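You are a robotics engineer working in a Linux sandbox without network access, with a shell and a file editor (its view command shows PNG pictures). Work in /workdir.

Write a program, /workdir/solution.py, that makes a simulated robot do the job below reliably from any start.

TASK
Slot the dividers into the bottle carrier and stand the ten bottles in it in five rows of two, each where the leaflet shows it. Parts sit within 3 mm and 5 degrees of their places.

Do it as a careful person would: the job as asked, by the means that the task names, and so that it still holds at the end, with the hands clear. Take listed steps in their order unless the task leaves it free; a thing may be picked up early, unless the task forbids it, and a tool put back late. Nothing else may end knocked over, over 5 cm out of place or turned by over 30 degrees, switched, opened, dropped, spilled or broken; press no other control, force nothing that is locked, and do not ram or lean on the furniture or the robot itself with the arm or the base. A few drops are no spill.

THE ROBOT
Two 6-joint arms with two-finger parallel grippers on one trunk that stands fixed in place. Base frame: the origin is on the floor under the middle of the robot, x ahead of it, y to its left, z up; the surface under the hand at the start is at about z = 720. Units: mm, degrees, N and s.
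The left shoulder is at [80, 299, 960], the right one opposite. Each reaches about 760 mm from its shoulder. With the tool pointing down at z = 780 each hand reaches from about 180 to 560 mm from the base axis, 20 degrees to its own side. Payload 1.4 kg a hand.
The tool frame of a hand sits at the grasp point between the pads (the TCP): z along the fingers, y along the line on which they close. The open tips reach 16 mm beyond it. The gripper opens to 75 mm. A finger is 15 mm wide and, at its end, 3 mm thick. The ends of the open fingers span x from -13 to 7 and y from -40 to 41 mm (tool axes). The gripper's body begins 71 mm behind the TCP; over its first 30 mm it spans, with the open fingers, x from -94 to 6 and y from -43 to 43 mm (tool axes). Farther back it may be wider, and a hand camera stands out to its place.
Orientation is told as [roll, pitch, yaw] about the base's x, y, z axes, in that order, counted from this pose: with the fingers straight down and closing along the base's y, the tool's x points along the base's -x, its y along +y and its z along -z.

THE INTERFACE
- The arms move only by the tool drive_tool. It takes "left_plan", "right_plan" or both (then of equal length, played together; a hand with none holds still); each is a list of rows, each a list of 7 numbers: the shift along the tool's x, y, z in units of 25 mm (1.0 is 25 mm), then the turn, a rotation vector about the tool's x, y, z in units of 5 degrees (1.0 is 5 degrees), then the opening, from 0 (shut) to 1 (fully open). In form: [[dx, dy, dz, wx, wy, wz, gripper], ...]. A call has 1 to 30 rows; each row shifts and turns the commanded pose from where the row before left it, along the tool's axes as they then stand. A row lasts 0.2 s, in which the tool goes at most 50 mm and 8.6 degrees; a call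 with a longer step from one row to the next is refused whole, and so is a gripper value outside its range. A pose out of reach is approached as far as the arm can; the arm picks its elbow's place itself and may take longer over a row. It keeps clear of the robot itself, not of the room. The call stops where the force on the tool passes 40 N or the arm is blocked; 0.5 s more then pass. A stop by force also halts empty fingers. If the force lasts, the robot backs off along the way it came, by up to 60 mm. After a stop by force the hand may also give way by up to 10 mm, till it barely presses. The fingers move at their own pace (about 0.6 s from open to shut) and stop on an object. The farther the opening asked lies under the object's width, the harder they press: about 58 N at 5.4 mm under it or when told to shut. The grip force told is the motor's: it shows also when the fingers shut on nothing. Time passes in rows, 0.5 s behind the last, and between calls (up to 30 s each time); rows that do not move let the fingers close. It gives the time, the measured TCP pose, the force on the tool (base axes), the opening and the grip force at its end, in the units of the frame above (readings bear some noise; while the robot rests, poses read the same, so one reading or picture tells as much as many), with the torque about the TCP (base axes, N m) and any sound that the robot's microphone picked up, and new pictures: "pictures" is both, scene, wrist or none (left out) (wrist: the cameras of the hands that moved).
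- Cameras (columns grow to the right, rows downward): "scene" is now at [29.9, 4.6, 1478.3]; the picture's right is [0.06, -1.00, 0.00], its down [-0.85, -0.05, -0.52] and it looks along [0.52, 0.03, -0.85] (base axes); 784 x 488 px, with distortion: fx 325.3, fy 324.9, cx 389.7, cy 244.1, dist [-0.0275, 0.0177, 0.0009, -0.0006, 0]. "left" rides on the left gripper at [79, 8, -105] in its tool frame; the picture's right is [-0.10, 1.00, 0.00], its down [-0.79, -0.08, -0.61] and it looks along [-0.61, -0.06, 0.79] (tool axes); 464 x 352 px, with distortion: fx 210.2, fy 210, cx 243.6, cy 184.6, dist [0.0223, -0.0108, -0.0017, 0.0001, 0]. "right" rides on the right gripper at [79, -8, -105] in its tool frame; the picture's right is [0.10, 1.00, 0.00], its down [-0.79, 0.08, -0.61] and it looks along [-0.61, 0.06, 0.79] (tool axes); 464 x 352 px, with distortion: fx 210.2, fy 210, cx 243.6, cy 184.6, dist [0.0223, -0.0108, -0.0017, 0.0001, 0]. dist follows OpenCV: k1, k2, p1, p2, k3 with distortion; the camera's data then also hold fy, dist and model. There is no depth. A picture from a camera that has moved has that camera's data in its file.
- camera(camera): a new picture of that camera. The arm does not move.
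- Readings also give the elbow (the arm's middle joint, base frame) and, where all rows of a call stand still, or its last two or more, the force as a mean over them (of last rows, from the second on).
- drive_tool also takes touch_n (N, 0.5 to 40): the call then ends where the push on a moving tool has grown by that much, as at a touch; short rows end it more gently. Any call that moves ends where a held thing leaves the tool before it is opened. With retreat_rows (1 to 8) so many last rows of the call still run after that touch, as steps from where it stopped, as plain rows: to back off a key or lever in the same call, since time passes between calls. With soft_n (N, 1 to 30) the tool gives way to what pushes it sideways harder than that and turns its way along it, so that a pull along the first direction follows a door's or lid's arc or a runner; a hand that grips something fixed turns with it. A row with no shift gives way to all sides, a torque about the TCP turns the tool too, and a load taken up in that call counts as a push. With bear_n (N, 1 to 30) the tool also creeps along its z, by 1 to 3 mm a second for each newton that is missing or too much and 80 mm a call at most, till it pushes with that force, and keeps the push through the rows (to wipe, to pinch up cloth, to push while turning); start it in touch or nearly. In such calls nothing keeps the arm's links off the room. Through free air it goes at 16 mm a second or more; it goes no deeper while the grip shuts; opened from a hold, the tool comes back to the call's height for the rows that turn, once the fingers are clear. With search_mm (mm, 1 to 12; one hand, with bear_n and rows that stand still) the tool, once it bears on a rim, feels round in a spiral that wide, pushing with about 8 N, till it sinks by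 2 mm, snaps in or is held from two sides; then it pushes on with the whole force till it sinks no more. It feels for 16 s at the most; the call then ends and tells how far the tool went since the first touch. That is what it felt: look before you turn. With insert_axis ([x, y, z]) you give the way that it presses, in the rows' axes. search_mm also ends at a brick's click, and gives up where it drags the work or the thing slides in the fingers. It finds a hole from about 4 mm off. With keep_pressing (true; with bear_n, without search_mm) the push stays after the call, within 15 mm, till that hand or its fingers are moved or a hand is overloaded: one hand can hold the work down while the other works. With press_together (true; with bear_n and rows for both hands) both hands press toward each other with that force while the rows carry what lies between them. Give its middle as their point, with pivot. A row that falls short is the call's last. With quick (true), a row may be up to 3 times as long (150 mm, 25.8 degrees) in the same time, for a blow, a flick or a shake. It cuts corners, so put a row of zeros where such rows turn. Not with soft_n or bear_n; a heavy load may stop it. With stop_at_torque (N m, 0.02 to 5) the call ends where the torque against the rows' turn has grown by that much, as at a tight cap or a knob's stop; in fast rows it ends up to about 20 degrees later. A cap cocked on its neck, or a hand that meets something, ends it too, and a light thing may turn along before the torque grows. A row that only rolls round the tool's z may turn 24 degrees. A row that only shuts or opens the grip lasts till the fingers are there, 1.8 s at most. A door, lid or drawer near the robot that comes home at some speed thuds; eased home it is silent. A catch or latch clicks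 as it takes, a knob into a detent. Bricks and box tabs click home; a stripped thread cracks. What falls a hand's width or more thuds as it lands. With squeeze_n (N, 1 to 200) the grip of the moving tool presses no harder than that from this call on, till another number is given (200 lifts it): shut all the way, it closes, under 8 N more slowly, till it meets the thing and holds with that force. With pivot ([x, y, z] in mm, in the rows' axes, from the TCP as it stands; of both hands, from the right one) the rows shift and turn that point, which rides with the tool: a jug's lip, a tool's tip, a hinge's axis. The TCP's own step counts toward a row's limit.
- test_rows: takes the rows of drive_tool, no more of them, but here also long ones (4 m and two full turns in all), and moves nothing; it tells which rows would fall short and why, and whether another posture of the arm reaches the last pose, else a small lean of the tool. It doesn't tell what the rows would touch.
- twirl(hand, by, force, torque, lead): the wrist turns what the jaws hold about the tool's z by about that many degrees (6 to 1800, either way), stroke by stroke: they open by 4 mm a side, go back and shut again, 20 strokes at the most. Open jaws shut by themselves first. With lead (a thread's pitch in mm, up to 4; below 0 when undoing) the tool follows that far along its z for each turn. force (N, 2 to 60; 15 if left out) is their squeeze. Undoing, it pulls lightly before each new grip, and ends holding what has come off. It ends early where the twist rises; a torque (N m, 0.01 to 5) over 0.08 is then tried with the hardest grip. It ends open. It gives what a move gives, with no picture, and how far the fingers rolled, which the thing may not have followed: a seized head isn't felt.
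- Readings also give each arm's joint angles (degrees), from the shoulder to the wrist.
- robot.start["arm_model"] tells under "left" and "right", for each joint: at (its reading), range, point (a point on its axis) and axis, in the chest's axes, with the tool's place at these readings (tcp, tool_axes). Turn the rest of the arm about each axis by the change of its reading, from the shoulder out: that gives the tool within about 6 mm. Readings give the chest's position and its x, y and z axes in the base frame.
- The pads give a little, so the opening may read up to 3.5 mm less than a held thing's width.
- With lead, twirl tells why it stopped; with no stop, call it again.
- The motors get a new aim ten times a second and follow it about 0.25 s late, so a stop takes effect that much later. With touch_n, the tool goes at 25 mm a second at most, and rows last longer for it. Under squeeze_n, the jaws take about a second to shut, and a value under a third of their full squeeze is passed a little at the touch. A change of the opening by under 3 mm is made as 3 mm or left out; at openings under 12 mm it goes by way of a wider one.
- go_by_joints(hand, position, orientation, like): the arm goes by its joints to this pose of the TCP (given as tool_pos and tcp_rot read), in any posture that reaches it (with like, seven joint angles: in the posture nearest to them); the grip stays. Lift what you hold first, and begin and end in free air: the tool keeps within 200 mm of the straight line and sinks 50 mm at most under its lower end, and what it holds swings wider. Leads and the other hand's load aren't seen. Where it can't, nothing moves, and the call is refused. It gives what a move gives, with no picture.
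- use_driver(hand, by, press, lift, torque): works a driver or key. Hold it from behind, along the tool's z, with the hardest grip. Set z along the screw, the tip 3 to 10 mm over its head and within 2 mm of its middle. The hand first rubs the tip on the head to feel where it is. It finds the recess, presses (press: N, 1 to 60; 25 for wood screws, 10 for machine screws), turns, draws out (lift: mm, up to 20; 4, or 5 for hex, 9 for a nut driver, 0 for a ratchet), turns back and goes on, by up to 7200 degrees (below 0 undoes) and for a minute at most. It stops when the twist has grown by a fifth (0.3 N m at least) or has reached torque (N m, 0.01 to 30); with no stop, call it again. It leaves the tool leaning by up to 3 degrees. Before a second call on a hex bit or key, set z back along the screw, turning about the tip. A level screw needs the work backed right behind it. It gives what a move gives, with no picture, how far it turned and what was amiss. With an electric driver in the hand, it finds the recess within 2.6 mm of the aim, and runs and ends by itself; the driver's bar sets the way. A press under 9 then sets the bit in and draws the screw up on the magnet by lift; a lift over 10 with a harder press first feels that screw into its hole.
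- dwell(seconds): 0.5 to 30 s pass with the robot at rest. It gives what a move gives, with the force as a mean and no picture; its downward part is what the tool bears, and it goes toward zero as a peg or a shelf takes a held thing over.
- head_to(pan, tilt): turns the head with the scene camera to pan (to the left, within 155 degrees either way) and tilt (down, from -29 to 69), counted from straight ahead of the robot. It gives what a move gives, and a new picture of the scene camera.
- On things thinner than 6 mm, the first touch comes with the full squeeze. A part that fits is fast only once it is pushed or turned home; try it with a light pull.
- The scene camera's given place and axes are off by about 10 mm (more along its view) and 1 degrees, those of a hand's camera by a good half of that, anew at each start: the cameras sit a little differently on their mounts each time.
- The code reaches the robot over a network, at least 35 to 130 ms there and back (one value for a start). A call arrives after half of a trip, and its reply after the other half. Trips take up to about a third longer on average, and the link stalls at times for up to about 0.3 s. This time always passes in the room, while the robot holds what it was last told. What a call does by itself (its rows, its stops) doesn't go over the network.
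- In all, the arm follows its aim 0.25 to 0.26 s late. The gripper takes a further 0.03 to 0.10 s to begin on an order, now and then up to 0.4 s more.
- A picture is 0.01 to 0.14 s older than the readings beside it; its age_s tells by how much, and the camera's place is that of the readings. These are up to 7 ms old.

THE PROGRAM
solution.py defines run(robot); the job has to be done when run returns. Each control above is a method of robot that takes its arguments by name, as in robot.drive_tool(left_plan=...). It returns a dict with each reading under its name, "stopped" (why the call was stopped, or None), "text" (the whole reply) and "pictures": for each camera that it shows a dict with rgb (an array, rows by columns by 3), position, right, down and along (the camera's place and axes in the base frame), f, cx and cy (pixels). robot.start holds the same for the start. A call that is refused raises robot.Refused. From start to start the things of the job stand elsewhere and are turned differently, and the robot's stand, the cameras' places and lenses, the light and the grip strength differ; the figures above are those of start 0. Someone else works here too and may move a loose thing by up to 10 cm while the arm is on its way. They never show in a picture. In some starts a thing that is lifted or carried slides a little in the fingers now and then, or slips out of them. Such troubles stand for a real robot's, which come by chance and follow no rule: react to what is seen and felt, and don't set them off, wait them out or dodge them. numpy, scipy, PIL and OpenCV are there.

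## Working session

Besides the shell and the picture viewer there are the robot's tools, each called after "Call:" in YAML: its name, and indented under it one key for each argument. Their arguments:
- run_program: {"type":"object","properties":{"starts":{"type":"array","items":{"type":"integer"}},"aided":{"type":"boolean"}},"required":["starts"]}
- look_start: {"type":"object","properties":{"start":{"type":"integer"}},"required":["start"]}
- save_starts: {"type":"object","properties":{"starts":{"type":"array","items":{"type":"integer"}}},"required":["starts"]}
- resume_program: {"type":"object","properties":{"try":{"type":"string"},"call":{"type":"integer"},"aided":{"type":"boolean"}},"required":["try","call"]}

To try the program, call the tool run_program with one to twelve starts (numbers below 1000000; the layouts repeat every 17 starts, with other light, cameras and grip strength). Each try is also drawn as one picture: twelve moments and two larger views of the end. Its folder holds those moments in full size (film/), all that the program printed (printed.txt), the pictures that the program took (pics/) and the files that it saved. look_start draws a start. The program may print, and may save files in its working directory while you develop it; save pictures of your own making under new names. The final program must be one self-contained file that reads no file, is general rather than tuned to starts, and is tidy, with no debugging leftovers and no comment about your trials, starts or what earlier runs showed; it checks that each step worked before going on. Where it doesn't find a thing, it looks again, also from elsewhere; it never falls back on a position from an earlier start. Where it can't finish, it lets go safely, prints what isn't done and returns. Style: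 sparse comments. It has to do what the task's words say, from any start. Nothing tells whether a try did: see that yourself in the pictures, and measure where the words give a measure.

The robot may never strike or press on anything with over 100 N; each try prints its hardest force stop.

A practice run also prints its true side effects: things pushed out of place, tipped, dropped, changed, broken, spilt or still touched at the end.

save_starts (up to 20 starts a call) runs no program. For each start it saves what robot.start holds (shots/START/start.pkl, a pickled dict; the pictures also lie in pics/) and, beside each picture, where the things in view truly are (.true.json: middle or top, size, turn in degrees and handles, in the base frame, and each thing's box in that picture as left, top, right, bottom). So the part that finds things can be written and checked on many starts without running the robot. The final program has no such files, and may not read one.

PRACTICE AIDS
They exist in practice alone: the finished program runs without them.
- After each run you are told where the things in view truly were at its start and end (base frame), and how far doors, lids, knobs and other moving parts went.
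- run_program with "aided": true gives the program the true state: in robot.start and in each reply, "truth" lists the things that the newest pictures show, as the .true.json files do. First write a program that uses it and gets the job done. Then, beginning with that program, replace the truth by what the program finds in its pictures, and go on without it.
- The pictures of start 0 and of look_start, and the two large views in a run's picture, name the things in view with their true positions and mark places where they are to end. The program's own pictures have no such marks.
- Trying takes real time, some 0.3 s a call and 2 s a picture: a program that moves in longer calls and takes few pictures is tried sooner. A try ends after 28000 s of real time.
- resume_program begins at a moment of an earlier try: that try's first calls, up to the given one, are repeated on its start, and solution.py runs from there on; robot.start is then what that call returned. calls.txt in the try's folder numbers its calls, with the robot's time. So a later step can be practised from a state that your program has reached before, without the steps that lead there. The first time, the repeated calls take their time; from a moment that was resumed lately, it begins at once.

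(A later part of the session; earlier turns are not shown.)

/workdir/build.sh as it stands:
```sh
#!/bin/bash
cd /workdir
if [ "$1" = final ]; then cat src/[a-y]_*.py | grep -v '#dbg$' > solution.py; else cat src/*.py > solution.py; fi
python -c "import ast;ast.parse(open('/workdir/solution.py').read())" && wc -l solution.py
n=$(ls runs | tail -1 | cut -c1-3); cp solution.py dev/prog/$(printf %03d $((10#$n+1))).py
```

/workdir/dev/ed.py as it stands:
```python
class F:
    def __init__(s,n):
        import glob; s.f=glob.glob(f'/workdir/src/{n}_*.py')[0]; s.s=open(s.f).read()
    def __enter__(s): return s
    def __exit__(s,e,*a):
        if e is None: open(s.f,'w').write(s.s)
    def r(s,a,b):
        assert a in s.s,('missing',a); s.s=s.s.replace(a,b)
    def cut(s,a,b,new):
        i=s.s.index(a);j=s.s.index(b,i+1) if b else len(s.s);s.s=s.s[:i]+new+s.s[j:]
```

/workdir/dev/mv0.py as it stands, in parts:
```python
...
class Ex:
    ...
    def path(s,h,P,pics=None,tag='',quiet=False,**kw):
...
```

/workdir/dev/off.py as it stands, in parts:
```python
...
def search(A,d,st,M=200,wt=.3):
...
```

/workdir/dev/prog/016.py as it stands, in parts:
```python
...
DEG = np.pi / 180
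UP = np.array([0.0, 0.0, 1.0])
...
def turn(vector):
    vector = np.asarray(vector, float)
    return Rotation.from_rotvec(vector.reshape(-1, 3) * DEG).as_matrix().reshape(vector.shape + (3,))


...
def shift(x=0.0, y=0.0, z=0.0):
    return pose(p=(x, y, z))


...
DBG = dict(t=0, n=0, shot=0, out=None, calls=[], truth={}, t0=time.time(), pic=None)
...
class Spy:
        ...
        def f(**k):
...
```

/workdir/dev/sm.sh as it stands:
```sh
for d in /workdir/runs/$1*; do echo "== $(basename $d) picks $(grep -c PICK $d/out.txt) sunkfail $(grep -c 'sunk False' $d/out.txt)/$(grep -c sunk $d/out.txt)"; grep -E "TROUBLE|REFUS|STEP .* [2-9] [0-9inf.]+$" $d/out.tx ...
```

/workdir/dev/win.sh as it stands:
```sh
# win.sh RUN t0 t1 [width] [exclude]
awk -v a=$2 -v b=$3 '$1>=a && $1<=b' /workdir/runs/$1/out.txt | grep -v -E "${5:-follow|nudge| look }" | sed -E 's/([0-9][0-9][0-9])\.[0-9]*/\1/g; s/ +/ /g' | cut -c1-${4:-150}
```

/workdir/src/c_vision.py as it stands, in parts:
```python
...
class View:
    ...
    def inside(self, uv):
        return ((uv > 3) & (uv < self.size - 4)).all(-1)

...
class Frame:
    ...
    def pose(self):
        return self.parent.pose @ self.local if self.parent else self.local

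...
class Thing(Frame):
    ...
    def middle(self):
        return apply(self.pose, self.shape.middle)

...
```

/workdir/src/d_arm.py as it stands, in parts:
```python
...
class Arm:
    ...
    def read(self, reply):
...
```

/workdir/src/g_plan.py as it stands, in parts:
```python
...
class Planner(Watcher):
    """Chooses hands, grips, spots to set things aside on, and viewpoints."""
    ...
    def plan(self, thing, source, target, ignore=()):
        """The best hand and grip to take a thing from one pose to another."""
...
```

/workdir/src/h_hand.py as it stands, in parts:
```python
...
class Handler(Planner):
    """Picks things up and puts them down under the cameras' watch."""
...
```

Call:
run_program:
  starts: [39,40,43,44,45,46,47,48,49,50,51,52]
  aided: true

```text
start 39: the program ran to its end; ended at 1046 s after 1088 calls; force stops 0; side effects: none; picture: runs/016_start39/film.png
truly, at the start (base frame, mm): bottle carrier middle [575.0, -2.0, 771.0], turned -94.0 degrees; divider middle [533.0, 400.0, 760.0], turned -84.0 degrees; divider middle [538.0, 350.0, 760.0], turned -84.0 degrees; divider middle [543.0, 300.0, 760.0], turned -84.0 degrees; divider middle [548.0, 250.0, 760.0], turned -84.0 degrees; small black sports bottle middle [399.0, -360.0, 801.0], turned 0.0 degrees; small pink bottle middle [418.0, 313.0, 792.0], turned 43.0 degrees; small green bottle middle [571.0, -229.0, 798.0], turned 74.0 degrees; small blue bottle middle [399.0, -270.0, 793.0], turned 111.0 degrees; coral pocket flask middle [427.0, 227.0, 800.0], turned 154.0 degrees; small lilac bottle middle [571.0, -401.0, 798.0], turned -175.0 degrees; purple pocket flask middle [485.0, -229.0, 800.0], turned -138.0 degrees; small white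 bottle middle [410.0, 398.0, 799.0], turned -95.0 degrees; small yellow bottle middle [485.0, -401.0, 785.0], turned -64.0 degrees; small grey bottle middle [540.0, -315.0, 787.0], turned -27.0 degrees; small bottle tray middle [485.0, -315.0, 726.0], turned -90.0 degrees
truly, at the end (base frame, mm): bottle carrier middle [575.0, -2.0, 771.0], turned -94.0 degrees; divider middle [568.0, -93.0, 766.0], turned -94.0 degrees; divider middle [574.0, -33.0, 766.0], turned -94.0 degrees; divider middle [578.0, 29.0, 766.0], turned -94.0 degrees; divider middle [582.0, 89.0, 766.0], turned -94.0 degrees; small black sports bottle middle [614.0, 117.0, 808.0], turned -10.0 degrees; small pink bottle middle [551.0, 122.0, 798.0], turned -38.0 degrees; small green bottle middle [611.0, 56.0, 804.0], turned 128.0 degrees; small blue bottle middle [548.0, 61.0, 799.0], turned 170.0 degrees; coral pocket flask middle [608.0, -4.0, 806.0], turned 162.0 degrees; small lilac bottle middle [542.0, -1.0, 804.0], turned -128.0 degrees; purple pocket flask middle [603.0, -65.0, 806.0], turned -78.0 degrees; small white bottle middle [540.0, -60.0, 805.0], turned -96.0 degrees; small yellow bottle middle [598.0, -127.0, 791.0], turned 5.0 degrees; small grey bottle middle [534.0, -122.0, 793.0], turned 18.0 degrees; divider tray middle [506.0, 322.0, 732.0], turned -84.0 degrees

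start 40: the program ran to its end; ended at 889 s after 815 calls; force stops 0; side effects: none; picture: runs/016_start40/film.png
truly, at the start (base frame, mm): bottle carrier middle [574.0, -21.0, 771.0], turned -104.0 degrees; divider middle [573.0, 401.0, 760.0], turned -100.0 degrees; divider middle [564.0, 352.0, 760.0], turned -100.0 degrees; divider middle [556.0, 302.0, 760.0], turned -100.0 degrees; divider middle [548.0, 253.0, 760.0], turned -100.0 degrees; small black sports bottle middle [391.0, -396.0, 801.0], turned -2.0 degrees; small pink bottle middle [439.0, 347.0, 792.0], turned 27.0 degrees; small green bottle middle [566.0, -269.0, 798.0], turned 72.0 degrees; small blue bottle middle [393.0, -306.0, 793.0], turned 109.0 degrees; coral pocket flask middle [425.0, 263.0, 800.0], turned 138.0 degrees; small lilac bottle middle [562.0, -441.0, 798.0], turned -177.0 degrees; purple pocket flask middle [480.0, -267.0, 800.0], turned -140.0 degrees; small white bottle middle [453.0, 432.0, 799.0], turned -111.0 degrees; small yellow bottle middle [476.0, -439.0, 785.0], turned -66.0 degrees; small grey bottle middle [533.0, -354.0, 787.0], turned -29.0 degrees; small bottle tray middle [478.0, -353.0, 726.0], turned -92.0 degrees
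truly, at the end (base frame, mm): bottle carrier middle [574.0, -21.0, 771.0], turned -104.0 degrees; divider middle [552.0, -110.0, 766.0], turned -104.0 degrees; divider middle [567.0, -50.0, 766.0], turned -104.0 degrees; divider middle [582.0, 8.0, 766.0], turned -104.0 degrees; divider middle [597.0, 68.0, 766.0], turned -104.0 degrees; small black sports bottle middle [637.0, 90.0, 808.0], turned -26.0 degrees; small pink bottle middle [573.0, 104.0, 798.0], turned -65.0 degrees; small green bottle middle [621.0, 32.0, 804.0], turned 127.0 degrees; small blue bottle middle [558.0, 45.0, 799.0], turned 142.0 degrees; coral pocket flask middle [605.0, -29.0, 806.0], turned 148.0 degrees; small lilac bottle middle [543.0, -13.0, 804.0], turned -131.0 degrees; purple pocket flask middle [590.0, -89.0, 806.0], turned -88.0 degrees; small white bottle middle [527.0, -72.0, 805.0], turned -136.0 degrees; small yellow bottle middle [575.0, -147.0, 791.0], turned 9.0 degrees; small grey bottle middle [514.0, -133.0, 793.0], turned 27.0 degrees; small bottle tray middle [478.0, -353.0, 726.0], turned -92.0 degrees

start 43: the program ran to its end; ended at 1040 s after 991 calls; force stops 0; side effects: none; picture: runs/016_start43/film.png
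truly, at the start (base frame, mm): bottle carrier middle [534.0, 15.0, 771.0], turned -87.0 degrees; divider middle [544.0, 408.0, 760.0], turned -96.0 degrees; divider middle [539.0, 359.0, 760.0], turned -96.0 degrees; divider middle [534.0, 309.0, 760.0], turned -96.0 degrees; divider middle [529.0, 259.0, 760.0], turned -96.0 degrees; small black sports bottle middle [399.0, -360.0, 801.0], turned 0.0 degrees; small pink bottle middle [414.0, 347.0, 792.0], turned 31.0 degrees; small green bottle middle [571.0, -229.0, 798.0], turned 74.0 degrees; small blue bottle middle [399.0, -270.0, 793.0], turned 111.0 degrees; coral pocket flask middle [405.0, 261.0, 800.0], turned 142.0 degrees; small lilac bottle middle [571.0, -401.0, 798.0], turned -175.0 degrees; purple pocket flask middle [485.0, -229.0, 800.0], turned -138.0 degrees; small white bottle middle [423.0, 432.0, 799.0], turned -107.0 degrees; small yellow bottle middle [485.0, -401.0, 785.0], turned -64.0 degrees; small grey bottle middle [540.0, -315.0, 787.0], turned -27.0 degrees; small bottle tray middle [485.0, -315.0, 726.0], turned -90.0 degrees
truly, at the end (base frame, mm): bottle carrier middle [534.0, 15.0, 771.0], turned -87.0 degrees; divider middle [539.0, -77.0, 766.0], turned -87.0 degrees; divider middle [537.0, -16.0, 766.0], turned -87.0 degrees; divider middle [533.0, 45.0, 766.0], turned -87.0 degrees; divider middle [530.0, 106.0, 766.0], turned -87.0 degrees; small black sports bottle middle [561.0, 139.0, 808.0], turned -7.0 degrees; small pink bottle middle [496.0, 135.0, 798.0], turned 26.0 degrees; small green bottle middle [563.0, 77.0, 804.0], turned 140.0 degrees; small blue bottle middle [498.0, 74.0, 799.0], turned 170.0 degrees; coral pocket flask middle [566.0, 16.0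, 806.0], turned 177.0 degrees; small lilac bottle middle [501.0, 13.0, 804.0], turned -122.0 degrees; purple pocket flask middle [570.0, -44.0, 806.0], turned -73.0 degrees; small white bottle middle [505.0, -47.0, 805.0], turned 138.0 degrees; small yellow bottle middle [573.0, -105.0, 791.0], turned 13.0 degrees; small grey bottle middle [509.0, -108.0, 793.0], turned 27.0 degrees; divider tray middle [502.0, 337.0, 732.0], turned -96.0 degrees

start 44: the program ran to its end; ended at 956 s after 921 calls; force stops 0; side effects: none; picture: runs/016_start44/film.png
truly, at the start (base frame, mm): bottle carrier middle [575.0, 13.0, 771.0], turned -94.0 degrees; divider middle [540.0, 421.0, 760.0], turned -85.0 degrees; divider middle [545.0, 371.0, 760.0], turned -85.0 degrees; divider middle [550.0, 322.0, 760.0], turned -85.0 degrees; divider middle [554.0, 272.0, 760.0], turned -85.0 degrees; small black sports bottle middle [391.0, -349.0, 801.0], turned -4.0 degrees; small pink bottle middle [425.0, 335.0, 792.0], turned 42.0 degrees; small green bottle middle [572.0, -231.0, 798.0], turned 70.0 degrees; small blue bottle middle [397.0, -259.0, 793.0], turned 107.0 degrees; coral pocket flask middle [433.0, 249.0, 800.0], turned 153.0 degrees; small lilac bottle middle [559.0, -402.0, 798.0], turned -179.0 degrees; purple pocket flask middle [486.0, -225.0, 800.0], turned -142.0 degrees; small white bottle middle [417.0, 421.0, 799.0], turned -96.0 degrees; small yellow bottle middle [474.0, -396.0, 785.0], turned -68.0 degrees; small grey bottle middle [535.0, -314.0, 787.0], turned -31.0 degrees; small bottle tray middle [480.0, -310.0, 726.0], turned -94.0 degrees
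truly, at the end (base frame, mm): bottle carrier middle [575.0, 13.0, 771.0], turned -94.0 degrees; divider middle [569.0, -79.0, 766.0], turned -94.0 degrees; divider middle [573.0, -18.0, 766.0], turned -94.0 degrees; divider middle [577.0, 44.0, 766.0], turned -94.0 degrees; divider middle [581.0, 104.0, 766.0], turned -94.0 degrees; small black sports bottle middle [615.0, 133.0, 808.0], turned -28.0 degrees; small pink bottle middle [551.0, 137.0, 798.0], turned -9.0 degrees; small green bottle middle [610.0, 70.0, 804.0], turned 145.0 degrees; small blue bottle middle [547.0, 76.0, 799.0], turned 174.0 degrees; coral pocket flask middle [607.0, 11.0, 806.0], turned 160.0 degrees; small lilac bottle middle [543.0, 16.0, 804.0], turned -132.0 degrees; purple pocket flask middle [603.0, -50.0, 806.0], turned -85.0 degrees; small white bottle middle [539.0, -45.0, 805.0], turned -97.0 degrees; small yellow bottle middle [599.0, -111.0, 791.0], turned -1.0 degrees; small grey bottle middle [535.0, -108.0, 793.0], turned 26.0 degrees; small bottle tray middle [480.0, -310.0, 726.0], turned -94.0 degrees

start 45: the program ran to its end; ended at 927 s after 814 calls; force stops 0; side effects: none; picture: runs/016_start45/film.png
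truly, at the start (base frame, mm): bottle carrier middle [562.0, -18.0, 771.0], turned -111.0 degrees; divider middle [521.0, 438.0, 760.0], turned -80.0 degrees; divider middle [530.0, 388.0, 760.0], turned -80.0 degrees; divider middle [539.0, 339.0, 760.0], turned -80.0 degrees; divider middle [547.0, 290.0, 760.0], turned -80.0 degrees; small black sports bottle middle [392.0, -395.0, 801.0], turned 1.0 degrees; small pink bottle middle [413.0, 342.0, 792.0], turned 47.0 degrees; small green bottle middle [562.0, -262.0, 798.0], turned 75.0 degrees; small blue bottle middle [390.0, -305.0, 793.0], turned 112.0 degrees; coral pocket flask middle [428.0, 258.0, 800.0], turned 158.0 degrees; small lilac bottle middle [564.0, -434.0, 798.0], turned -174.0 degrees; purple pocket flask middle [476.0, -263.0, 800.0], turned -137.0 degrees; small white bottle middle [398.0, 427.0, 799.0], turned -91.0 degrees; small yellow bottle middle [478.0, -435.0, 785.0], turned -63.0 degrees; small grey bottle middle [532.0, -348.0, 787.0], turned -26.0 degrees; small bottle tray middle [477.0, -349.0, 726.0], turned -89.0 degrees
truly, at the end (base frame, mm): bottle carrier middle [562.0, -18.0, 771.0], turned -111.0 degrees; divider middle [530.0, -104.0, 766.0], turned -111.0 degrees; divider middle [551.0, -47.0, 766.0], turned -111.0 degrees; divider middle [573.0, 10.0, 766.0], turned -111.0 degrees; divider middle [595.0, 67.0, 766.0], turned -110.0 degrees; small black sports bottle middle [635.0, 83.0, 808.0], turned -12.0 degrees; small pink bottle middle [575.0, 108.0, 798.0], turned 34.0 degrees; small green bottle middle [614.0, 28.0, 804.0], turned 123.0 degrees; small blue bottle middle [553.0, 50.0, 799.0], turned 139.0 degrees; coral pocket flask middle [592.0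, -30.0, 806.0], turned 118.0 degrees; small lilac bottle middle [533.0, -7.0, 804.0], turned -115.0 degrees; purple pocket flask middle [570.0, -87.0, 806.0], turned -94.0 degrees; small white bottle middle [510.0, -64.0, 805.0], turned -88.0 degrees; small yellow bottle middle [548.0, -143.0, 791.0], turned 17.0 degrees; small grey bottle middle [490.0, -121.0, 793.0], turned 14.0 degrees; small bottle tray middle [477.0, -349.0, 726.0], turned -89.0 degrees

start 46: the program ran to its end; ended at 1085 s after 1094 calls; force stops 0; side effects: none; picture: runs/016_start46/film.png
truly, at the start (base frame, mm): bottle carrier middle [555.0, -12.0, 771.0], turned -92.0 degrees; divider middle [510.0, 379.0, 760.0], turned -89.0 degrees; divider middle [511.0, 329.0, 760.0], turned -89.0 degrees; divider middle [512.0, 279.0, 760.0], turned -89.0 degrees; divider middle [513.0, 229.0, 760.0], turned -89.0 degrees; small black sports bottle middle [396.0, -374.0, 801.0], turned -2.0 degrees; small pink bottle middle [388.0, 302.0, 792.0], turned 38.0 degrees; small green bottle middle [572.0, -248.0, 798.0], turned 72.0 degrees; small blue bottle middle [399.0, -284.0, 793.0], turned 109.0 degrees; coral pocket flask middle [390.0, 216.0, 800.0], turned 149.0 degrees; small lilac bottle middle [567.0, -420.0, 798.0], turned -177.0 degrees; purple pocket flask middle [486.0, -245.0, 800.0], turned -140.0 degrees; small white bottle middle [387.0, 388.0, 799.0], turned -100.0 degrees; small yellow bottle middle [481.0, -417.0, 785.0], turned -66.0 degrees; small grey bottle middle [539.0, -333.0, 787.0], turned -29.0 degrees; small bottle tray middle [484.0, -331.0, 726.0], turned -92.0 degrees
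truly, at the end (base frame, mm): bottle carrier middle [555.0, -12.0, 771.0], turned -92.0 degrees; divider middle [552.0, -104.0, 766.0], turned -92.0 degrees; divider middle [554.0, -43.0, 766.0], turned -92.0 degrees; divider middle [556.0, 18.0, 766.0], turned -92.0 degrees; divider middle [558.0, 79.0, 766.0], turned -92.0 degrees; small black sports bottle middle [589.0, 109.0, 808.0], turned -12.0 degrees; small pink bottle middle [525.0, 111.0, 798.0], turned 84.0 degrees; small green bottle middle [590.0, 48.0, 804.0], turned 132.0 degrees; small blue bottle middle [524.0, 50.0, 799.0], turned 155.0 degrees; coral pocket flask middle [587.0, -13.0, 806.0], turned 139.0 degrees; small lilac bottle middle [522.0, -11.0, 804.0], turned -127.0 degrees; purple pocket flask middle [585.0, -74.0, 806.0], turned -80.0 degrees; small white bottle middle [520.0, -71.0, 805.0], turned -71.0 degrees; small yellow bottle middle [583.0, -135.0, 791.0], turned 2.0 degrees; small grey bottle middle [520.0, -132.0, 793.0], turned 21.0 degrees; divider tray middle [476.0, 304.0, 732.0], turned -89.0 degrees

start 47: the program ran to its end; ended at 846 s after 794 calls; force stops 0; side effects: none; picture: runs/016_start47/film.png
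truly, at the start (base frame, mm): bottle carrier middle [528.0, 3.0, 771.0], turned -99.0 degrees; divider middle [571.0, 417.0, 760.0], turned -91.0 degrees; divider middle [570.0, 367.0, 760.0], turned -91.0 degrees; divider middle [569.0, 318.0, 760.0], turned -91.0 degrees; divider middle [568.0, 268.0, 760.0], turned -91.0 degrees; small black sports bottle middle [392.0, -358.0, 801.0], turned -1.0 degrees; small pink bottle middle [447.0, 345.0, 792.0], turned 36.0 degrees; small green bottle middle [566.0, -230.0, 798.0], turned 73.0 degrees; small blue bottle middle [393.0, -268.0, 793.0], turned 110.0 degrees; coral pocket flask middle [445.0, 259.0, 800.0], turned 147.0 degrees; small lilac bottle middle [563.0, -402.0, 798.0], turned -176.0 degrees; purple pocket flask middle [480.0, -228.0, 800.0], turned -139.0 degrees; small white bottle middle [449.0, 431.0, 799.0], turned -102.0 degrees; small yellow bottle middle [477.0, -400.0, 785.0], turned -65.0 degrees; small grey bottle middle [533.0, -315.0, 787.0], turned -28.0 degrees; small bottle tray middle [478.0, -314.0, 726.0], turned -91.0 degrees
truly, at the end (base frame, mm): bottle carrier middle [528.0, 3.0, 771.0], turned -99.0 degrees; divider middle [514.0, -87.0, 766.0], turned -99.0 degrees; divider middle [524.0, -27.0, 766.0], turned -99.0 degrees; divider middle [533.0, 33.0, 766.0], turned -99.0 degrees; divider middle [542.0, 93.0, 766.0], turned -99.0 degrees; small black sports bottle middle [579.0, 119.0, 808.0], turned -21.0 degrees; small pink bottle middle [516.0, 127.0, 798.0], turned -61.0 degrees; small green bottle middle [569.0, 60.0, 804.0], turned 145.0 degrees; small blue bottle middle [506.0, 67.0, 799.0], turned 142.0 degrees; coral pocket flask middle [559.0, -1.0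, 806.0], turned 148.0 degrees; small lilac bottle middle [496.0, 8.0, 804.0], turned -135.0 degrees; purple pocket flask middle [550.0, -61.0, 806.0], turned -86.0 degrees; small white bottle middle [487.0, -51.0, 805.0], turned -110.0 degrees; small yellow bottle middle [541.0, -123.0, 791.0], turned 19.0 degrees; small grey bottle middle [476.0, -113.0, 793.0], turned 13.0 degrees; small bottle tray middle [479.0, -314.0, 726.0], turned -91.0 degrees

start 48: the program ran to its end; ended at 1039 s after 903 calls; force stops 0; side effects: none; picture: runs/016_start48/film.png
truly, at the start (base frame, mm): bottle carrier middle [533.0, -4.0, 771.0], turned -92.0 degrees; divider middle [560.0, 393.0, 760.0], turned -100.0 degrees; divider middle [550.0, 344.0, 760.0], turned -100.0 degrees; divider middle [541.0, 295.0, 760.0], turned -100.0 degrees; divider middle [532.0, 246.0, 760.0], turned -100.0 degrees; small black sports bottle middle [387.0, -364.0, 801.0], turned 0.0 degrees; small pink bottle middle [425.0, 342.0, 792.0], turned 27.0 degrees; small green bottle middle [559.0, -233.0, 798.0], turned 74.0 degrees; small blue bottle middle [387.0, -274.0, 793.0], turned 111.0 degrees; coral pocket flask middle [409.0, 257.0, 800.0], turned 138.0 degrees; small lilac bottle middle [559.0, -405.0, 798.0], turned -175.0 degrees; purple pocket flask middle [473.0, -233.0, 800.0], turned -138.0 degrees; small white bottle middle [441.0, 426.0, 799.0], turned -111.0 degrees; small yellow bottle middle [473.0, -405.0, 785.0], turned -64.0 degrees; small grey bottle middle [528.0, -319.0, 787.0], turned -27.0 degrees; divider tray middle [512.0, 326.0, 732.0], turned -100.0 degrees
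truly, at the end (base frame, mm): bottle carrier middle [533.0, -4.0, 771.0], turned -92.0 degrees; divider middle [530.0, -96.0, 766.0], turned -92.0 degrees; divider middle [533.0, -35.0, 766.0], turned -92.0 degrees; divider middle [535.0, 26.0, 766.0], turned -92.0 degrees; divider middle [537.0, 87.0, 766.0], turned -92.0 degrees; small black sports bottle middle [570.0, 117.0, 808.0], turned 4.0 degrees; small pink bottle middle [504.0, 119.0, 798.0], turned -66.0 degrees; small green bottle middle [568.0, 55.0, 804.0], turned 143.0 degrees; small blue bottle middle [504.0, 57.0, 799.0], turned 177.0 degrees; coral pocket flask middle [565.0, -5.0, 806.0], turned 84.0 degrees; small lilac bottle middle [501.0, -3.0, 804.0], turned -129.0 degrees; purple pocket flask middle [564.0, -66.0, 806.0], turned -75.0 degrees; small white bottle middle [500.0, -64.0, 805.0], turned -122.0 degrees; small yellow bottle middle [562.0, -127.0, 791.0], turned 35.0 degrees; small grey bottle middle [497.0, -125.0, 793.0], turned 20.0 degrees; small bottle tray middle [473.0, -319.0, 726.0], turned -90.0 degrees

start 49: the program ran to its end; ended at 988 s after 981 calls; force stops 0; side effects: none; picture: runs/016_start49/film.png
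truly, at the start (base frame, mm): bottle carrier middle [526.0, -1.0, 771.0], turned -91.0 degrees; divider middle [554.0, 393.0, 760.0], turned -97.0 degrees; divider middle [547.0, 344.0, 760.0], turned -97.0 degrees; divider middle [541.0, 294.0, 760.0], turned -97.0 degrees; divider middle [534.0, 245.0, 760.0], turned -97.0 degrees; small black sports bottle middle [390.0, -360.0, 801.0], turned -2.0 degrees; small pink bottle middle [422.0, 335.0, 792.0], turned 30.0 degrees; small green bottle middle [566.0, -236.0, 798.0], turned 72.0 degrees; small blue bottle middle [393.0, -270.0, 793.0], turned 109.0 degrees; coral pocket flask middle [411.0, 250.0, 800.0], turned 141.0 degrees; small lilac bottle middle [560.0, -408.0, 798.0], turned -177.0 degrees; purple pocket flask middle [480.0, -233.0, 800.0], turned -140.0 degrees; small white bottle middle [433.0, 420.0, 799.0], turned -108.0 degrees; small yellow bottle middle [474.0, -405.0, 785.0], turned -66.0 degrees; small grey bottle middle [532.0, -321.0, 787.0], turned -29.0 degrees; small bottle tray middle [477.0, -319.0, 726.0], turned -92.0 degrees
truly, at the end (base frame, mm): bottle carrier middle [526.0, -1.0, 771.0], turned -91.0 degrees; divider middle [524.0, -93.0, 766.0], turned -91.0 degrees; divider middle [526.0, -31.0, 766.0], turned -91.0 degrees; divider middle [526.0, 29.0, 766.0], turned -91.0 degrees; divider middle [527.0, 90.0, 766.0], turned -91.0 degrees; small black sports bottle middle [559.0, 120.0, 808.0], turned 9.0 degrees; small pink bottle middle [495.0, 121.0, 798.0], turned -5.0 degrees; small green bottle middle [559.0, 58.0, 804.0], turned 153.0 degrees; small blue bottle middle [495.0, 59.0, 799.0], turned 158.0 degrees; coral pocket flask middle [558.0, -2.0,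 806.0], turned 151.0 degrees; small lilac bottle middle [495.0, -1.0, 804.0], turned -129.0 degrees; purple pocket flask middle [557.0, -63.0, 806.0], turned -79.0 degrees; small white bottle middle [493.0, -61.0, 805.0], turned -93.0 degrees; small yellow bottle middle [555.0, -125.0, 791.0], turned 6.0 degrees; small grey bottle middle [491.0, -124.0, 793.0], turned 20.0 degrees; small bottle tray middle [477.0, -319.0, 726.0], turned -92.0 degrees

start 50: the program ran to its end; ended at 1104 s after 1137 calls; force stops 0; side effects: none; picture: runs/016_start50/film.png
truly, at the start (base frame, mm): bottle carrier middle [548.0, -6.0, 771.0], turned -97.0 degrees; divider middle [551.0, 398.0, 760.0], turned -84.0 degrees; divider middle [556.0, 348.0, 760.0], turned -84.0 degrees; divider middle [561.0, 299.0, 760.0], turned -84.0 degrees; divider middle [566.0, 249.0, 760.0], turned -84.0 degrees; small black sports bottle middle [399.0, -367.0, 801.0], turned 1.0 degrees; small pink bottle middle [436.0, 311.0, 792.0], turned 43.0 degrees; small green bottle middle [568.0, -232.0, 798.0], turned 75.0 degrees; small blue bottle middle [397.0, -277.0, 793.0], turned 112.0 degrees; coral pocket flask middle [445.0, 225.0, 800.0], turned 154.0 degrees; small lilac bottle middle [572.0, -404.0, 798.0], turned -174.0 degrees; purple pocket flask middle [482.0, -234.0, 800.0], turned -137.0 degrees; small white bottle middle [427.0, 397.0, 799.0], turned -95.0 degrees; small yellow bottle middle [486.0, -406.0, 785.0], turned -63.0 degrees; small grey bottle middle [539.0, -319.0, 787.0], turned -26.0 degrees; small bottle tray middle [484.0, -320.0, 726.0], turned -89.0 degrees
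truly, at the end (base frame, mm): bottle carrier middle [547.0, -6.0, 771.0], turned -97.0 degrees; divider middle [536.0, -97.0, 766.0], turned -97.0 degrees; divider middle [544.0, -37.0, 766.0], turned -97.0 degrees; divider middle [552.0, 24.0, 766.0], turned -97.0 degrees; divider middle [558.0, 84.0, 766.0], turned -97.0 degrees; small black sports bottle middle [595.0, 112.0, 808.0], turned -19.0 degrees; small pink bottle middle [530.0, 117.0, 798.0], turned -45.0 degrees; small green bottle middle [586.0, 50.0, 804.0], turned 138.0 degrees; small blue bottle middle [522.0, 57.0, 799.0], turned 155.0 degrees; coral pocket flask middle [580.0, -11.0, 806.0], turned 149.0 degrees; small lilac bottle middle [516.0, -3.0, 804.0], turned -135.0 degrees; purple pocket flask middle [572.0, -69.0, 806.0], turned -82.0 degrees; small white bottle middle [509.0, -62.0, 805.0], turned -137.0 degrees; small yellow bottle middle [567.0, -131.0, 791.0], turned 22.0 degrees; small grey bottle middle [501.0, -124.0, 793.0], turned 16.0 degrees; small bottle tray middle [484.0, -320.0, 726.0], turned -89.0 degrees

start 51: the program ran to its end; ended at 895 s after 891 calls; force stops 0; side effects: none; picture: runs/016_start51/film.png
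truly, at the start (base frame, mm): bottle carrier middle [580.0, 10.0, 771.0], turned -75.0 degrees; divider middle [554.0, 425.0, 760.0], turned -94.0 degrees; divider middle [550.0, 375.0, 760.0], turned -94.0 degrees; divider middle [547.0, 325.0, 760.0], turned -94.0 degrees; divider middle [543.0, 275.0, 760.0], turned -94.0 degrees; small black sports bottle middle [391.0, -375.0, 801.0], turned 1.0 degrees; small pink bottle middle [426.0, 359.0, 792.0], turned 33.0 degrees; small green bottle middle [561.0, -241.0, 798.0], turned 75.0 degrees; small blue bottle middle [390.0, -285.0, 793.0], turned 112.0 degrees; coral pocket flask middle [419.0, 273.0, 800.0], turned 144.0 degrees; small lilac bottle middle [564.0, -413.0, 798.0], turned -174.0 degrees; purple pocket flask middle [475.0, -242.0, 800.0], turned -137.0 degrees; small white bottle middle [432.0, 445.0, 799.0], turned -105.0 degrees; small yellow bottle middle [478.0, -414.0, 785.0], turned -63.0 degrees; small grey bottle middle [532.0, -328.0, 787.0], turned -26.0 degrees; small bottle tray middle [477.0, -328.0, 726.0], turned -89.0 degrees
truly, at the end (base frame, mm): bottle carrier middle [580.0, 10.0, 771.0], turned -75.0 degrees; divider middle [588.0, -20.0, 766.0], turned -75.0 degrees; divider middle [604.0, -78.0, 766.0], turned -75.0 degrees; divider middle [573.0, 39.0, 766.0], turned -75.0 degrees; divider middle [556.0, 98.0, 766.0], turned -75.0 degrees; small black sports bottle middle [580.0, 136.0, 808.0], turned 6.0 degrees; small pink bottle middle [518.0, 119.0, 798.0], turned -33.0 degrees; small green bottle middle [595.0, 76.0, 804.0], turned 141.0 degrees; small blue bottle middle [533.0, 60.0, 799.0], turned -178.0 degrees; coral pocket flask middle [612.0, 19.0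, 806.0], turned 34.0 degrees; small lilac bottle middle [549.0, 2.0, 804.0], turned -97.0 degrees; purple pocket flask middle [627.0, -39.0, 806.0], turned -131.0 degrees; small white bottle middle [564.0, -56.0, 805.0], turned -179.0 degrees; small yellow bottle middle [643.0, -99.0, 791.0], turned 43.0 degrees; small grey bottle middle [581.0, -116.0, 793.0], turned 40.0 degrees; small bottle tray middle [477.0, -328.0, 726.0], turned -89.0 degrees

start 52: the program ran to its end; ended at 1091 s after 1127 calls; force stops 0; side effects: none; picture: runs/016_start52/film.png
truly, at the start (base frame, mm): bottle carrier middle [559.0, -4.0, 771.0], turned -92.0 degrees; divider middle [565.0, 381.0, 760.0], turned -91.0 degrees; divider middle [564.0, 331.0, 760.0], turned -91.0 degrees; divider middle [562.0, 281.0, 760.0], turned -91.0 degrees; divider middle [561.0, 231.0, 760.0], turned -91.0 degrees; small black sports bottle middle [394.0, -378.0, 801.0], turned -1.0 degrees; small pink bottle middle [440.0, 309.0, 792.0], turned 36.0 degrees; small green bottle middle [568.0, -250.0, 798.0], turned 73.0 degrees; small blue bottle middle [395.0, -288.0, 793.0], turned 110.0 degrees; coral pocket flask middle [438.0, 223.0, 800.0], turned 147.0 degrees; small lilac bottle middle [565.0, -422.0, 798.0], turned -176.0 degrees; purple pocket flask middle [482.0, -248.0, 800.0], turned -139.0 degrees; small white bottle middle [442.0, 395.0, 799.0], turned -102.0 degrees; small yellow bottle middle [479.0, -420.0, 785.0], turned -65.0 degrees; small grey bottle middle [536.0, -335.0, 787.0], turned -28.0 degrees; small bottle tray middle [481.0, -334.0, 726.0], turned -91.0 degrees
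truly, at the end (base frame, mm): bottle carrier middle [557.0, -4.0, 771.0], turned -93.0 degrees; divider middle [553.0, -95.0, 766.0], turned -93.0 degrees; divider middle [556.0, -35.0, 766.0], turned -93.0 degrees; divider middle [559.0, 26.0, 766.0], turned -93.0 degrees; divider middle [563.0, 87.0, 766.0], turned -93.0 degrees; small black sports bottle middle [597.0, 116.0, 808.0], turned -23.0 degrees; small pink bottle middle [531.0, 119.0, 798.0], turned -64.0 degrees; small green bottle middle [592.0, 54.0, 804.0], turned 142.0 degrees; small blue bottle middle [529.0, 57.0, 799.0], turned 158.0 degrees; coral pocket flask middle [589.0, -6.0, 806.0], turned 156.0 degrees; small lilac bottle middle [525.0, -3.0, 804.0], turned -128.0 degrees; purple pocket flask middle [586.0, -67.0, 806.0], turned -80.0 degrees; small white bottle middle [522.0, -62.0, 805.0], turned -94.0 degrees; small yellow bottle middle [582.0, -128.0, 791.0], turned 14.0 degrees; small grey bottle middle [518.0, -125.0, 793.0], turned 21.0 degrees; small bottle tray middle [481.0, -334.0, 726.0], turned -91.0 degrees
```

```bash
cd /workdir/dev; bash sm.sh 016 12; grep -c CRASH ../runs/016*/out.txt | grep -v ':0'; grep REGRIP ../runs/016*/out.txt; cat > fin.py <<'E'
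import sys,re,glob,numpy as np
for d in sorted(glob.glob(f'/workdir/runs/{sys.argv[1]}*')):
    s=open(d+'/out.txt').read();v=lambda x:np.hypot(*np.array(x.split(),float)[:2])
    e=[v(x) for x in re.findall(r'FINAL \w+ \w+ \[(.*?)\]',s)];t=[v(x) for x in re.findall(r'FINAL .*true \[(.*?)\]',s)]
    print(d[-2:],'%.1f/%.1f'%(max(e),max(t,default=-1)),end='  ')
E
python fin.py 016; echo; grep -hE "hold .* slid" ../runs/01[56]*/out.txt | wc -l;  python - <<'E'
import re,glob,numpy as np
for d in sorted(glob.glob('/workdir/runs/01[56]*')):
    cur=''
    for l in open(d+'/out.txt'):
        if 'PICK' in l: cur=l.split()[2]
        m=re.search(r'slid \[(.*?)\] \[(.*?)\]',l)
        if m:
            a,b=[np.array(x.split(),float) for x in m.groups()]
            if abs(a).max()>7 or abs(b).max()>5: print(d[-11:],l.split()[0],cur,a.round(0),b.round(0))
E
```

```text
== 016_start39 picks 23 sunkfail 1/5
372 black 2 2.26|687 lilac 2 2.16|775 ! stopped in row 6 (left hand): held thing left tool|788 white 2 626.73|891 yellow 2 2.43|975 grey 2 2.84|1005 grey 3 2.34|
== 016_start40 picks 17 sunkfail 0/4

== 016_start43 picks 20 sunkfail 0/4
563 blue 2 2.34|616 blue 3 2.37|676 blue 4 2.28|
== 016_start44 picks 19 sunkfail 0/4
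414 pink 2 1.88|463 pink 3 2.11|
== 016_start45 picks 19 sunkfail 0/4
544 blue 2 1.97|771 white 2 2.97|
== 016_start46 picks 22 sunkfail 0/4
376 black 2 1.88|491 pink 2 2.43|644 blue 2 1.93|690 blue 3 2.1|725 blue 4 2.51|
== 016_start47 picks 17 sunkfail 0/4

== 016_start48 picks 21 sunkfail 0/4
131 ! stopped in row 7 (left hand): held thing left tool|146 second divider 2 60.99|413 black 2 2.29|749 ! stopped in row 4 (right hand): held thing left tool|760 purple 2 191.31|830 ! stopped in row 7 (left hand): held thing left tool|844 white 2 645.82|
== 016_start49 picks 21 sunkfail 0/4
197 ! stopped in row 7 (left hand): held thing left tool|209 third divider 2 60.97|437 black 2 2.35|629 blue 2 1.96|
== 016_start50 picks 24 sunkfail 0/4
405 pink 2 2.3|460 pink 3 3.73|731 lilac 2 2.61|827 ! white has moved|839 white 2 644.78|856 ! stopped in row 6 (left hand): held thing left tool|869 lilac 3 2.43|903 white 3 646.56|1017 yellow 2 2.27|
== 016_start51 picks 20 sunkfail 0/5
278 third divider 2 60.86|525 blue 2 2.08|610 coral 2 1.91|
== 016_start52 picks 23 sunkfail 0/5
426 pink 2 2.11|470 pink 3 2.25|515 pink 4 2.71|558 fourth divider 2 2.45|594 pink 5 2.57|688 pink 6 2.83|
39 1.9/2.1  40 1.8/2.4  43 1.8/1.6  44 1.8/2.3  45 1.6/1.9  46 1.4/2.8  47 1.6/1.9  48 1.7/1.8  49 1.4/2.2  50 1.9/3.1  51 1.9/2.0  52 1.4/1.8  
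3360
015_start37 445.7 green [-8. -0.  0.] [-0.  4. -0.]
015_start39 84.8 divider [  5.   0. -14.] [ 0. -5.  0.]
016_start39 287.6 divider [  3.  -0. -11.] [ 0. -3. -0.]
016_start45 304.6 divider [-3. -0. -7.] [ 0.  4. -0.]
016_start48 949.1 yellow [ 9. -0.  1.] [-0. -5. -0.]
016_start48 952.4 yellow [-11.   1.  -3.] [ 0.  7. -0.]
016_start50 389.2 pink [-7.  2.  0.] [ 1.  5. -0.]
016_start52 130.7 pink [-5. -7.  1.] [-5.  3. -0.]
```

```bash
cd /workdir/dev; for s in 50 46; do grep FINAL ../runs/016_start$s/out.txt | sed -E 's/ +/ /g; s/ bottle//; s/^ ?[0-9.]+ FINAL //; s/tilt.*abs//' | cut -c1-100; grep "carrier" ../runs/016_start$s/out.txt | grep SLOTTED | tail -1 | sed 's/.*carrier//'; done;  bash win.sh 016_start52 380 700 150 'follow|nudge| look |shot|travel|hold|find|locate|observer' | grep -B1 -E "STOOD|land|PICK|SLOTTED" | grep -v '^--' | sed 's/tilt.*abs.*//' | cut -c1-110
```

```text
first divider [ 0.37 0.5 -0.02] 1.72 true [-0.05 -0.83 0.5 ]  [-0.92 -9.65 -0.58]
second divider [0.61 0.09 0.01] 0.53 true [ 1.31 -0.11 0.5 ]  [ -3.38 -10.47 -0.52]
third divider [-0.07 -0.08 -0.05] 0.09 true [ 0.8 -0.63 0.5 ]  [-4.73 -9.93 -0.55]
fourth divider [-0.17 -0.53 -0.05] 0.86 true [ 0.17 -0.16 0.5 ]  [ -5.54 -10.74 -0.52]
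black [ 1.01 1.09 -0.18] 0.03 true [1.26 0.77 0.95]  [ -1.09 -11.3 -1.26]
pink [-0.62 -1.58 -0.09] 0.09 true [-0.36 -2.19 0.5 ]  [-0.96 -9.71 -0.59]
green [-0.88 -0.61 -0.04] 0.02 true [-0.12 -0.86 -0.05]  [ -2.85 -11.1 -0.09]
blue [-0.66 -1.16 -0.01] 0.14 true [-0.99 -1.72 -0.05]  [-1.58 -9.67 0.06]
coral [ 0.6 -0.8 0.05] 0.05 true [ 1.36 -1.14 0.3 ]  [ -4.07 -10.88 -0.32]
lilac [-0.55 -0.11 0.05] 0.03 true [ 0.37 -1. -0.05]  [-3.97 -9.03 0.15]
purple [ 0.51 1.86 -0.07] 0.1 true [0.49 1.32 0.3 ]  [ -4.43 -10.62 -0.42]
white [ 0.42 0.9 -0. ] 0.14 true [0.61 0.59 0.25]  [-4.52 -9.55 -0.19]
yellow [ 1.8 0.69 -0.16] 0.1 true [3.08 0.17 0.4 ]  [ -6.99 -10.35 -0.58]
grey [-0.09 -0.13 -0.06] 0.09 true [ 0.22 -0.93 0.4 ]  [-5.84 -8.89 -0.37]
 [544.38 -15.3 ] -7.78
first divider [ 1.04 0.47 -0.32] 1.25 true [-0.18 -0.45 0.5 ]  [-10.38 11.14 -0.78]
second divider [ 1.04 0.49 -0.18] 1.51 true [-0.05 -0.48 0.5 ]  [-9.1 11.17 -0.67]
third divider [ 0.45 -0.71 -0.1 ] 0.59 true [ 0.08 -0.52 0.5 ]  [-8.42 9.98 -0.61]
fourth divider [-0.04 -1.38 -0.04] 1.34 true [ 0.21 -0.55 0.5 ]  [-7.63 9.32 -0.57]
black [-1.22 0.45 -0.18] 0.06 true [-2.24 -0.09 0.95]  [-11.23 11.46 -1.12]
pink [-1.13 0.4 -0.21] 0.02 true [-2.77 -0.32 0.5 ]  [-10.64 10.16 -0.62]
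green [ 0.78 0.42 -0.17] 0.1 true [ 0.88 -0.02 -0.05]  [-10.95 11.41 -0.13]
blue [-0.47 0.11 -0.05] 0.07 true [-1.64 -0.32 -0.05]  [-9.7 9.86 0.07]
coral [ 0.52 -0.22 0.05] 0.06 true [ 0.02 -0.08 0.3 ]  [-8.93 10.78 -0.28]
lilac [-0.77 0.21 0. ] 0.04 true [-1.51 -0.35 -0.05]  [-8.71 9.97 0.1 ]
purple [-0.13 -0.35 -0.18] 0.06 true [ 0.15 -0.12 0.3 ]  [-8.3 10.66 -0.54]
white [-0.8 0.96 -0.05] 0.1 true [-1.42 0.61 0.25]  [-7.45 9.72 -0.27]
yellow [ 0.37 -0.09 -0.03] 0.08 true [ 0.28 -0.15 0.39]  [-6.53 10.93 -0.51]
grey [0.73 1.2 0.06] 0.06 true [0.71 0.65 0.39]  [-6.65 9.95 -0.33]
 [546.2   -1.49] -0.56
418 steer [ 0. 0.02 2.23 0.33 -0.98 -1.68]
421 land left [-0.16 0.33 -0.68]
426 STOOD pink [ 0.63 -2.02 -0.05] 0.05 true [ 1.29 -2.18 0.5 ] 
426 STEP pink bottle 2 2.11
426 PICK pink [524 127 730] left merit 16.64 at [ -2.3 1.93 110] tilt 63.0
464 steer [ 0.49 0.33 -1.28 0.03 -0.12 -0.04]
466 land left [-1.05 -0.39 -0.19]
470 STOOD pink [-1.62 -1.55 -0.04] 0.05 true [-0.74 -1.25 0.5 ] 
470 STEP pink bottle 3 2.25
470 PICK pink [522 128 730] left merit 16.6 at [ -2.3 1.93 110] tilt 63.0
509 steer [-0.04 0.58 0.92 0.06 0.06 -0.34]
511 land left [-0.38 -0.01 0.13]
515 STOOD pink [-0.74 -2.61 -0.11] 0.05 true [ 0.29 -2.22 0.5 ] 
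515 STEP pink bottle 4 2.71
515 PICK pink [523 127 730 ] left merit 17.09 at [ -2.3 1.93 110] tilt 63.0
551 steer [-0.14 -0.13 -2.41 -0.21 0.37 -0.08]
553 land left [-0.06 -1.09 -0.09]
558 STOOD pink [-1.32 -2.53 -0.14] 0.06 true [ 0.29 -2.22 0.5 ] 
558 STEP fourth divider 2 2.45
558 PICK divider [552 -88.48 729] right merit 26.31 at [ 0. 0. 61.] tilt 30.0
590 down [ 0.25 0.18 -0.09] 0.19 true [0.77 0.42 0.5 ] 
594 SLOTTED [ 0.18 0.13 -0.18] 0.2 true [0.77 0.42 0.5 ] 
594 STEP pink bottle 5 2.57
594 PICK pink [523 127 730] left merit 17.07 at [ -2.3 1.93 110] tilt 63.0
637 steer [-0.26 0.91 -0.9 -0.87 0.41 1.94]
639 land left [-0.43 -1.48 1.54]
643 STOOD pink [-1.69 0.9 -0.16] 0.06 true [-2.06 2.21 0.5 ] 
643 STEP green bottle 1 306
649 PICK green [ 568 -238 724] right merit 22.92 at [ -2.95 0.52 136] tilt 56.0
681 steer [-0.04 0.26 -2.27 0.92 0.1 -0.8 ]
684 land left [-0.15 1.93 1.02]
688 STOOD green [ 0.01 -1.68 -0.11] 0.06 true [-0.08 -1.45 -0.05] 
688 STEP pink bottle 6 2.83
696 PICK pink [522 131 730] left merit 16.87 at [ -1.93 2.3 110] tilt 63.0
```

```bash
cd /workdir/dev; cat > drift.py <<'E'
import re,glob,sys,numpy as np
np.set_printoptions(precision=2,suppress=True,linewidth=200)
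R=[]
for d in sorted(glob.glob('/workdir/runs/'+sys.argv[1]+'*')):
    last={};lastarm={};st=ld=None;ns=0
    v=lambda l:np.array(re.search(r'\[(.*?)\]',l)[1].split(),float)
    on=False
    for l in open(d+'/out.txt'):
        if 'STEP black' in l: on=True
        if 'PICK' in l: arm='left' if ' left ' in l else 'right'; name=l.split()[2]; tilt=float(l.split()[-1])
        if ' steer ' in l: st=v(l)
        if 'land left' in l: ld=v(l)
        if 'STOOD' in l and on and abs(st[:2]).max()<4:
            s=v(l)[:2]
            if abs(s).max()>5: continue
            R.append(dict(name=name,arm=arm,st=st,ld=ld,s=s,prev=last.get(name),pa=lastarm.get(arm),tilt=tilt));last[name]=R[-1];lastarm[arm]=R[-1]
print(len(R))
def reg(rows,f,label):
    X=np.array([np.r_[1,f(r)] for r in rows]);Y=np.array([r['s'] for r in rows])
    b=np.linalg.lstsq(X,Y,rcond=None)[0];print(label,len(rows),'rms',np.sqrt((Y**2).mean(0)),'res',(Y-X@b).std(0,ddof=X.shape[1]),'\n   x',b[:,0],'\n   y',b[:,1])
for a in('left','right'):
    rows=[r for r in R if r['arm']==a]
    reg(rows,lambda r:np.r_[r['st'],r['ld']],a)
    print('   steer sd',np.array([r['st'] for r in rows]).std(0),np.array([r['st'] for r in rows]).mean(0))
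reg([r for r in R if r['prev']],lambda r:r['prev']['s'],'retry')
reg([r for r in R if not r['prev'] and r['pa']],lambda r:r['pa']['s'],'same arm')
for n in 'black pink green blue coral lilac purple white yellow grey'.split():
    Y=np.array([r['s'] for r in R if r['name']==n and not r['prev']]);print(n,len(Y),Y.mean(0),Y.std(0),'tilt',np.mean([r['tilt'] for r in R if r['name']==n]).round(),'L',np.mean([r['arm']=='left' for r in R if r['name']==n]).round(1))
E
python drift.py '01[256]'
```

```text
388
left 117 rms [0.99 0.84] res [0.59 0.72] 
   x [-0.49 -0.58 -0.22  0.01 -0.31 -1.16 -0.26  0.44 -0.23 -0.43] 
   y [ 0.07 -0.04 -0.63 -0.09  0.56  0.63  0.26 -0.18  0.14  0.23]
   steer sd [0.53 0.36 1.78 0.33 0.46 0.75] [ 0.1   0.12 -0.28  0.01 -0.07 -0.12]
right 271 rms [1.04 1.11] res [0.7  0.82] 
   x [-0.28 -0.01  0.38  0.06  0.34 -0.69  0.06  0.67  0.27 -0.54] 
   y [-0.26 -0.32 -0.48  0.06  0.6  -1.07  0.19  0.24  0.35 -0.73]
   steer sd [0.7  0.44 1.74 0.35 0.51 0.9 ] [ 0.08 -0.01 -0.85 -0.01 -0.01 -0.2 ]
retry 70 rms [1.2 1.2] res [0.84 1.  ] 
   x [-0.59  0.19  0.07] 
   y [-0.32 -0.01  0.31]
same arm 264 rms [0.97 0.95] res [0.93 0.91] 
   x [-0.27  0.03  0.03] 
   y [-0.27 -0.1   0.12]
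black 32 [0.68 0.95] [0.77 0.91] tilt 59.0 L 0.3
pink 31 [-0.84 -0.11] [0.83 0.89] tilt 43.0 L 1.0
green 32 [ 0.   -0.32] [1.05 1.33] tilt 52.0 L 0.0
blue 32 [-0.72 -0.75] [0.66 1.08] tilt 44.0 L 0.0
coral 32 [ 0.34 -0.07] [0.66 0.53] tilt 52.0 L 0.9
lilac 32 [-0.52 -0.37] [0.88 0.79] tilt 43.0 L 0.0
purple 32 [0.05 0.09] [0.78 0.8 ] tilt 49.0 L 0.0
white 32 [-0.45  0.16] [0.8  0.65] tilt 62.0 L 0.9
yellow 31 [-0.3  -0.32] [1.15 0.68] tilt 45.0 L 0.0
grey 32 [-0.29 -0.75] [0.76 0.7 ] tilt 43.0 L 0.0
```

```bash
cd /workdir/dev; cat > /tmp/e9.py <<'E'
import sys; sys.path.insert(0,'/workdir/dev')
from ed import F
with F('h') as f:
    f.r('''            W = np.kron(np.eye(2), [np.cross(across, UP), across, UP]) / np.array(tolerance)[:, None]
            if landing:
                W[:, 2] -= W @ J[:, 1] / J[2, 1]
            miss = W @ error
''','''            W = np.kron(np.eye(2), [np.cross(across, UP), across, UP])
            if landing:
                # A bottle that leans between the pads rights itself about its middle.
                W[0] += W[4] * DEG * arm.held.shape.middle[2] * arm.held.shape.round
                W[:, 2] -= W @ J[:, 1] / J[2, 1]
            W /= np.array(tolerance)[:, None]
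            miss = W @ error
''')
with F('z') as f:
    f.r('''_run = run
''','''SLIDES = 1
_pick, _held, _regrip = Handler.pick, Planner.plan_held, Handler.regrip
def pick(self, thing, plan):
    if not SLIDES or thing.shape.round or thing.parent: return _pick(self, thing, plan)
    _pick(self, thing, plan._replace(pick=shift(z=12) @ plan.pick @ pose(turn([0, 5, 0]))))
    plan.arm.planned_grip = plan.pick; DBG['slid'] = 1
def plan_held(self, arm, target):
    p = _held(self, arm, target)
    return p._replace(merit=-199) if DBG.get('slid') and not arm.held.shape.round and self.inside(target) else p
def regrip(self, arm, place):
    DBG['slid'] = 0; _regrip(self, arm, place)
Handler.pick, Planner.plan_held, Handler.regrip = pick, plan_held, regrip
_run = run
''')
E
python /tmp/e9.py; cd ..; ./build.sh
```

```text
2002 solution.py
```

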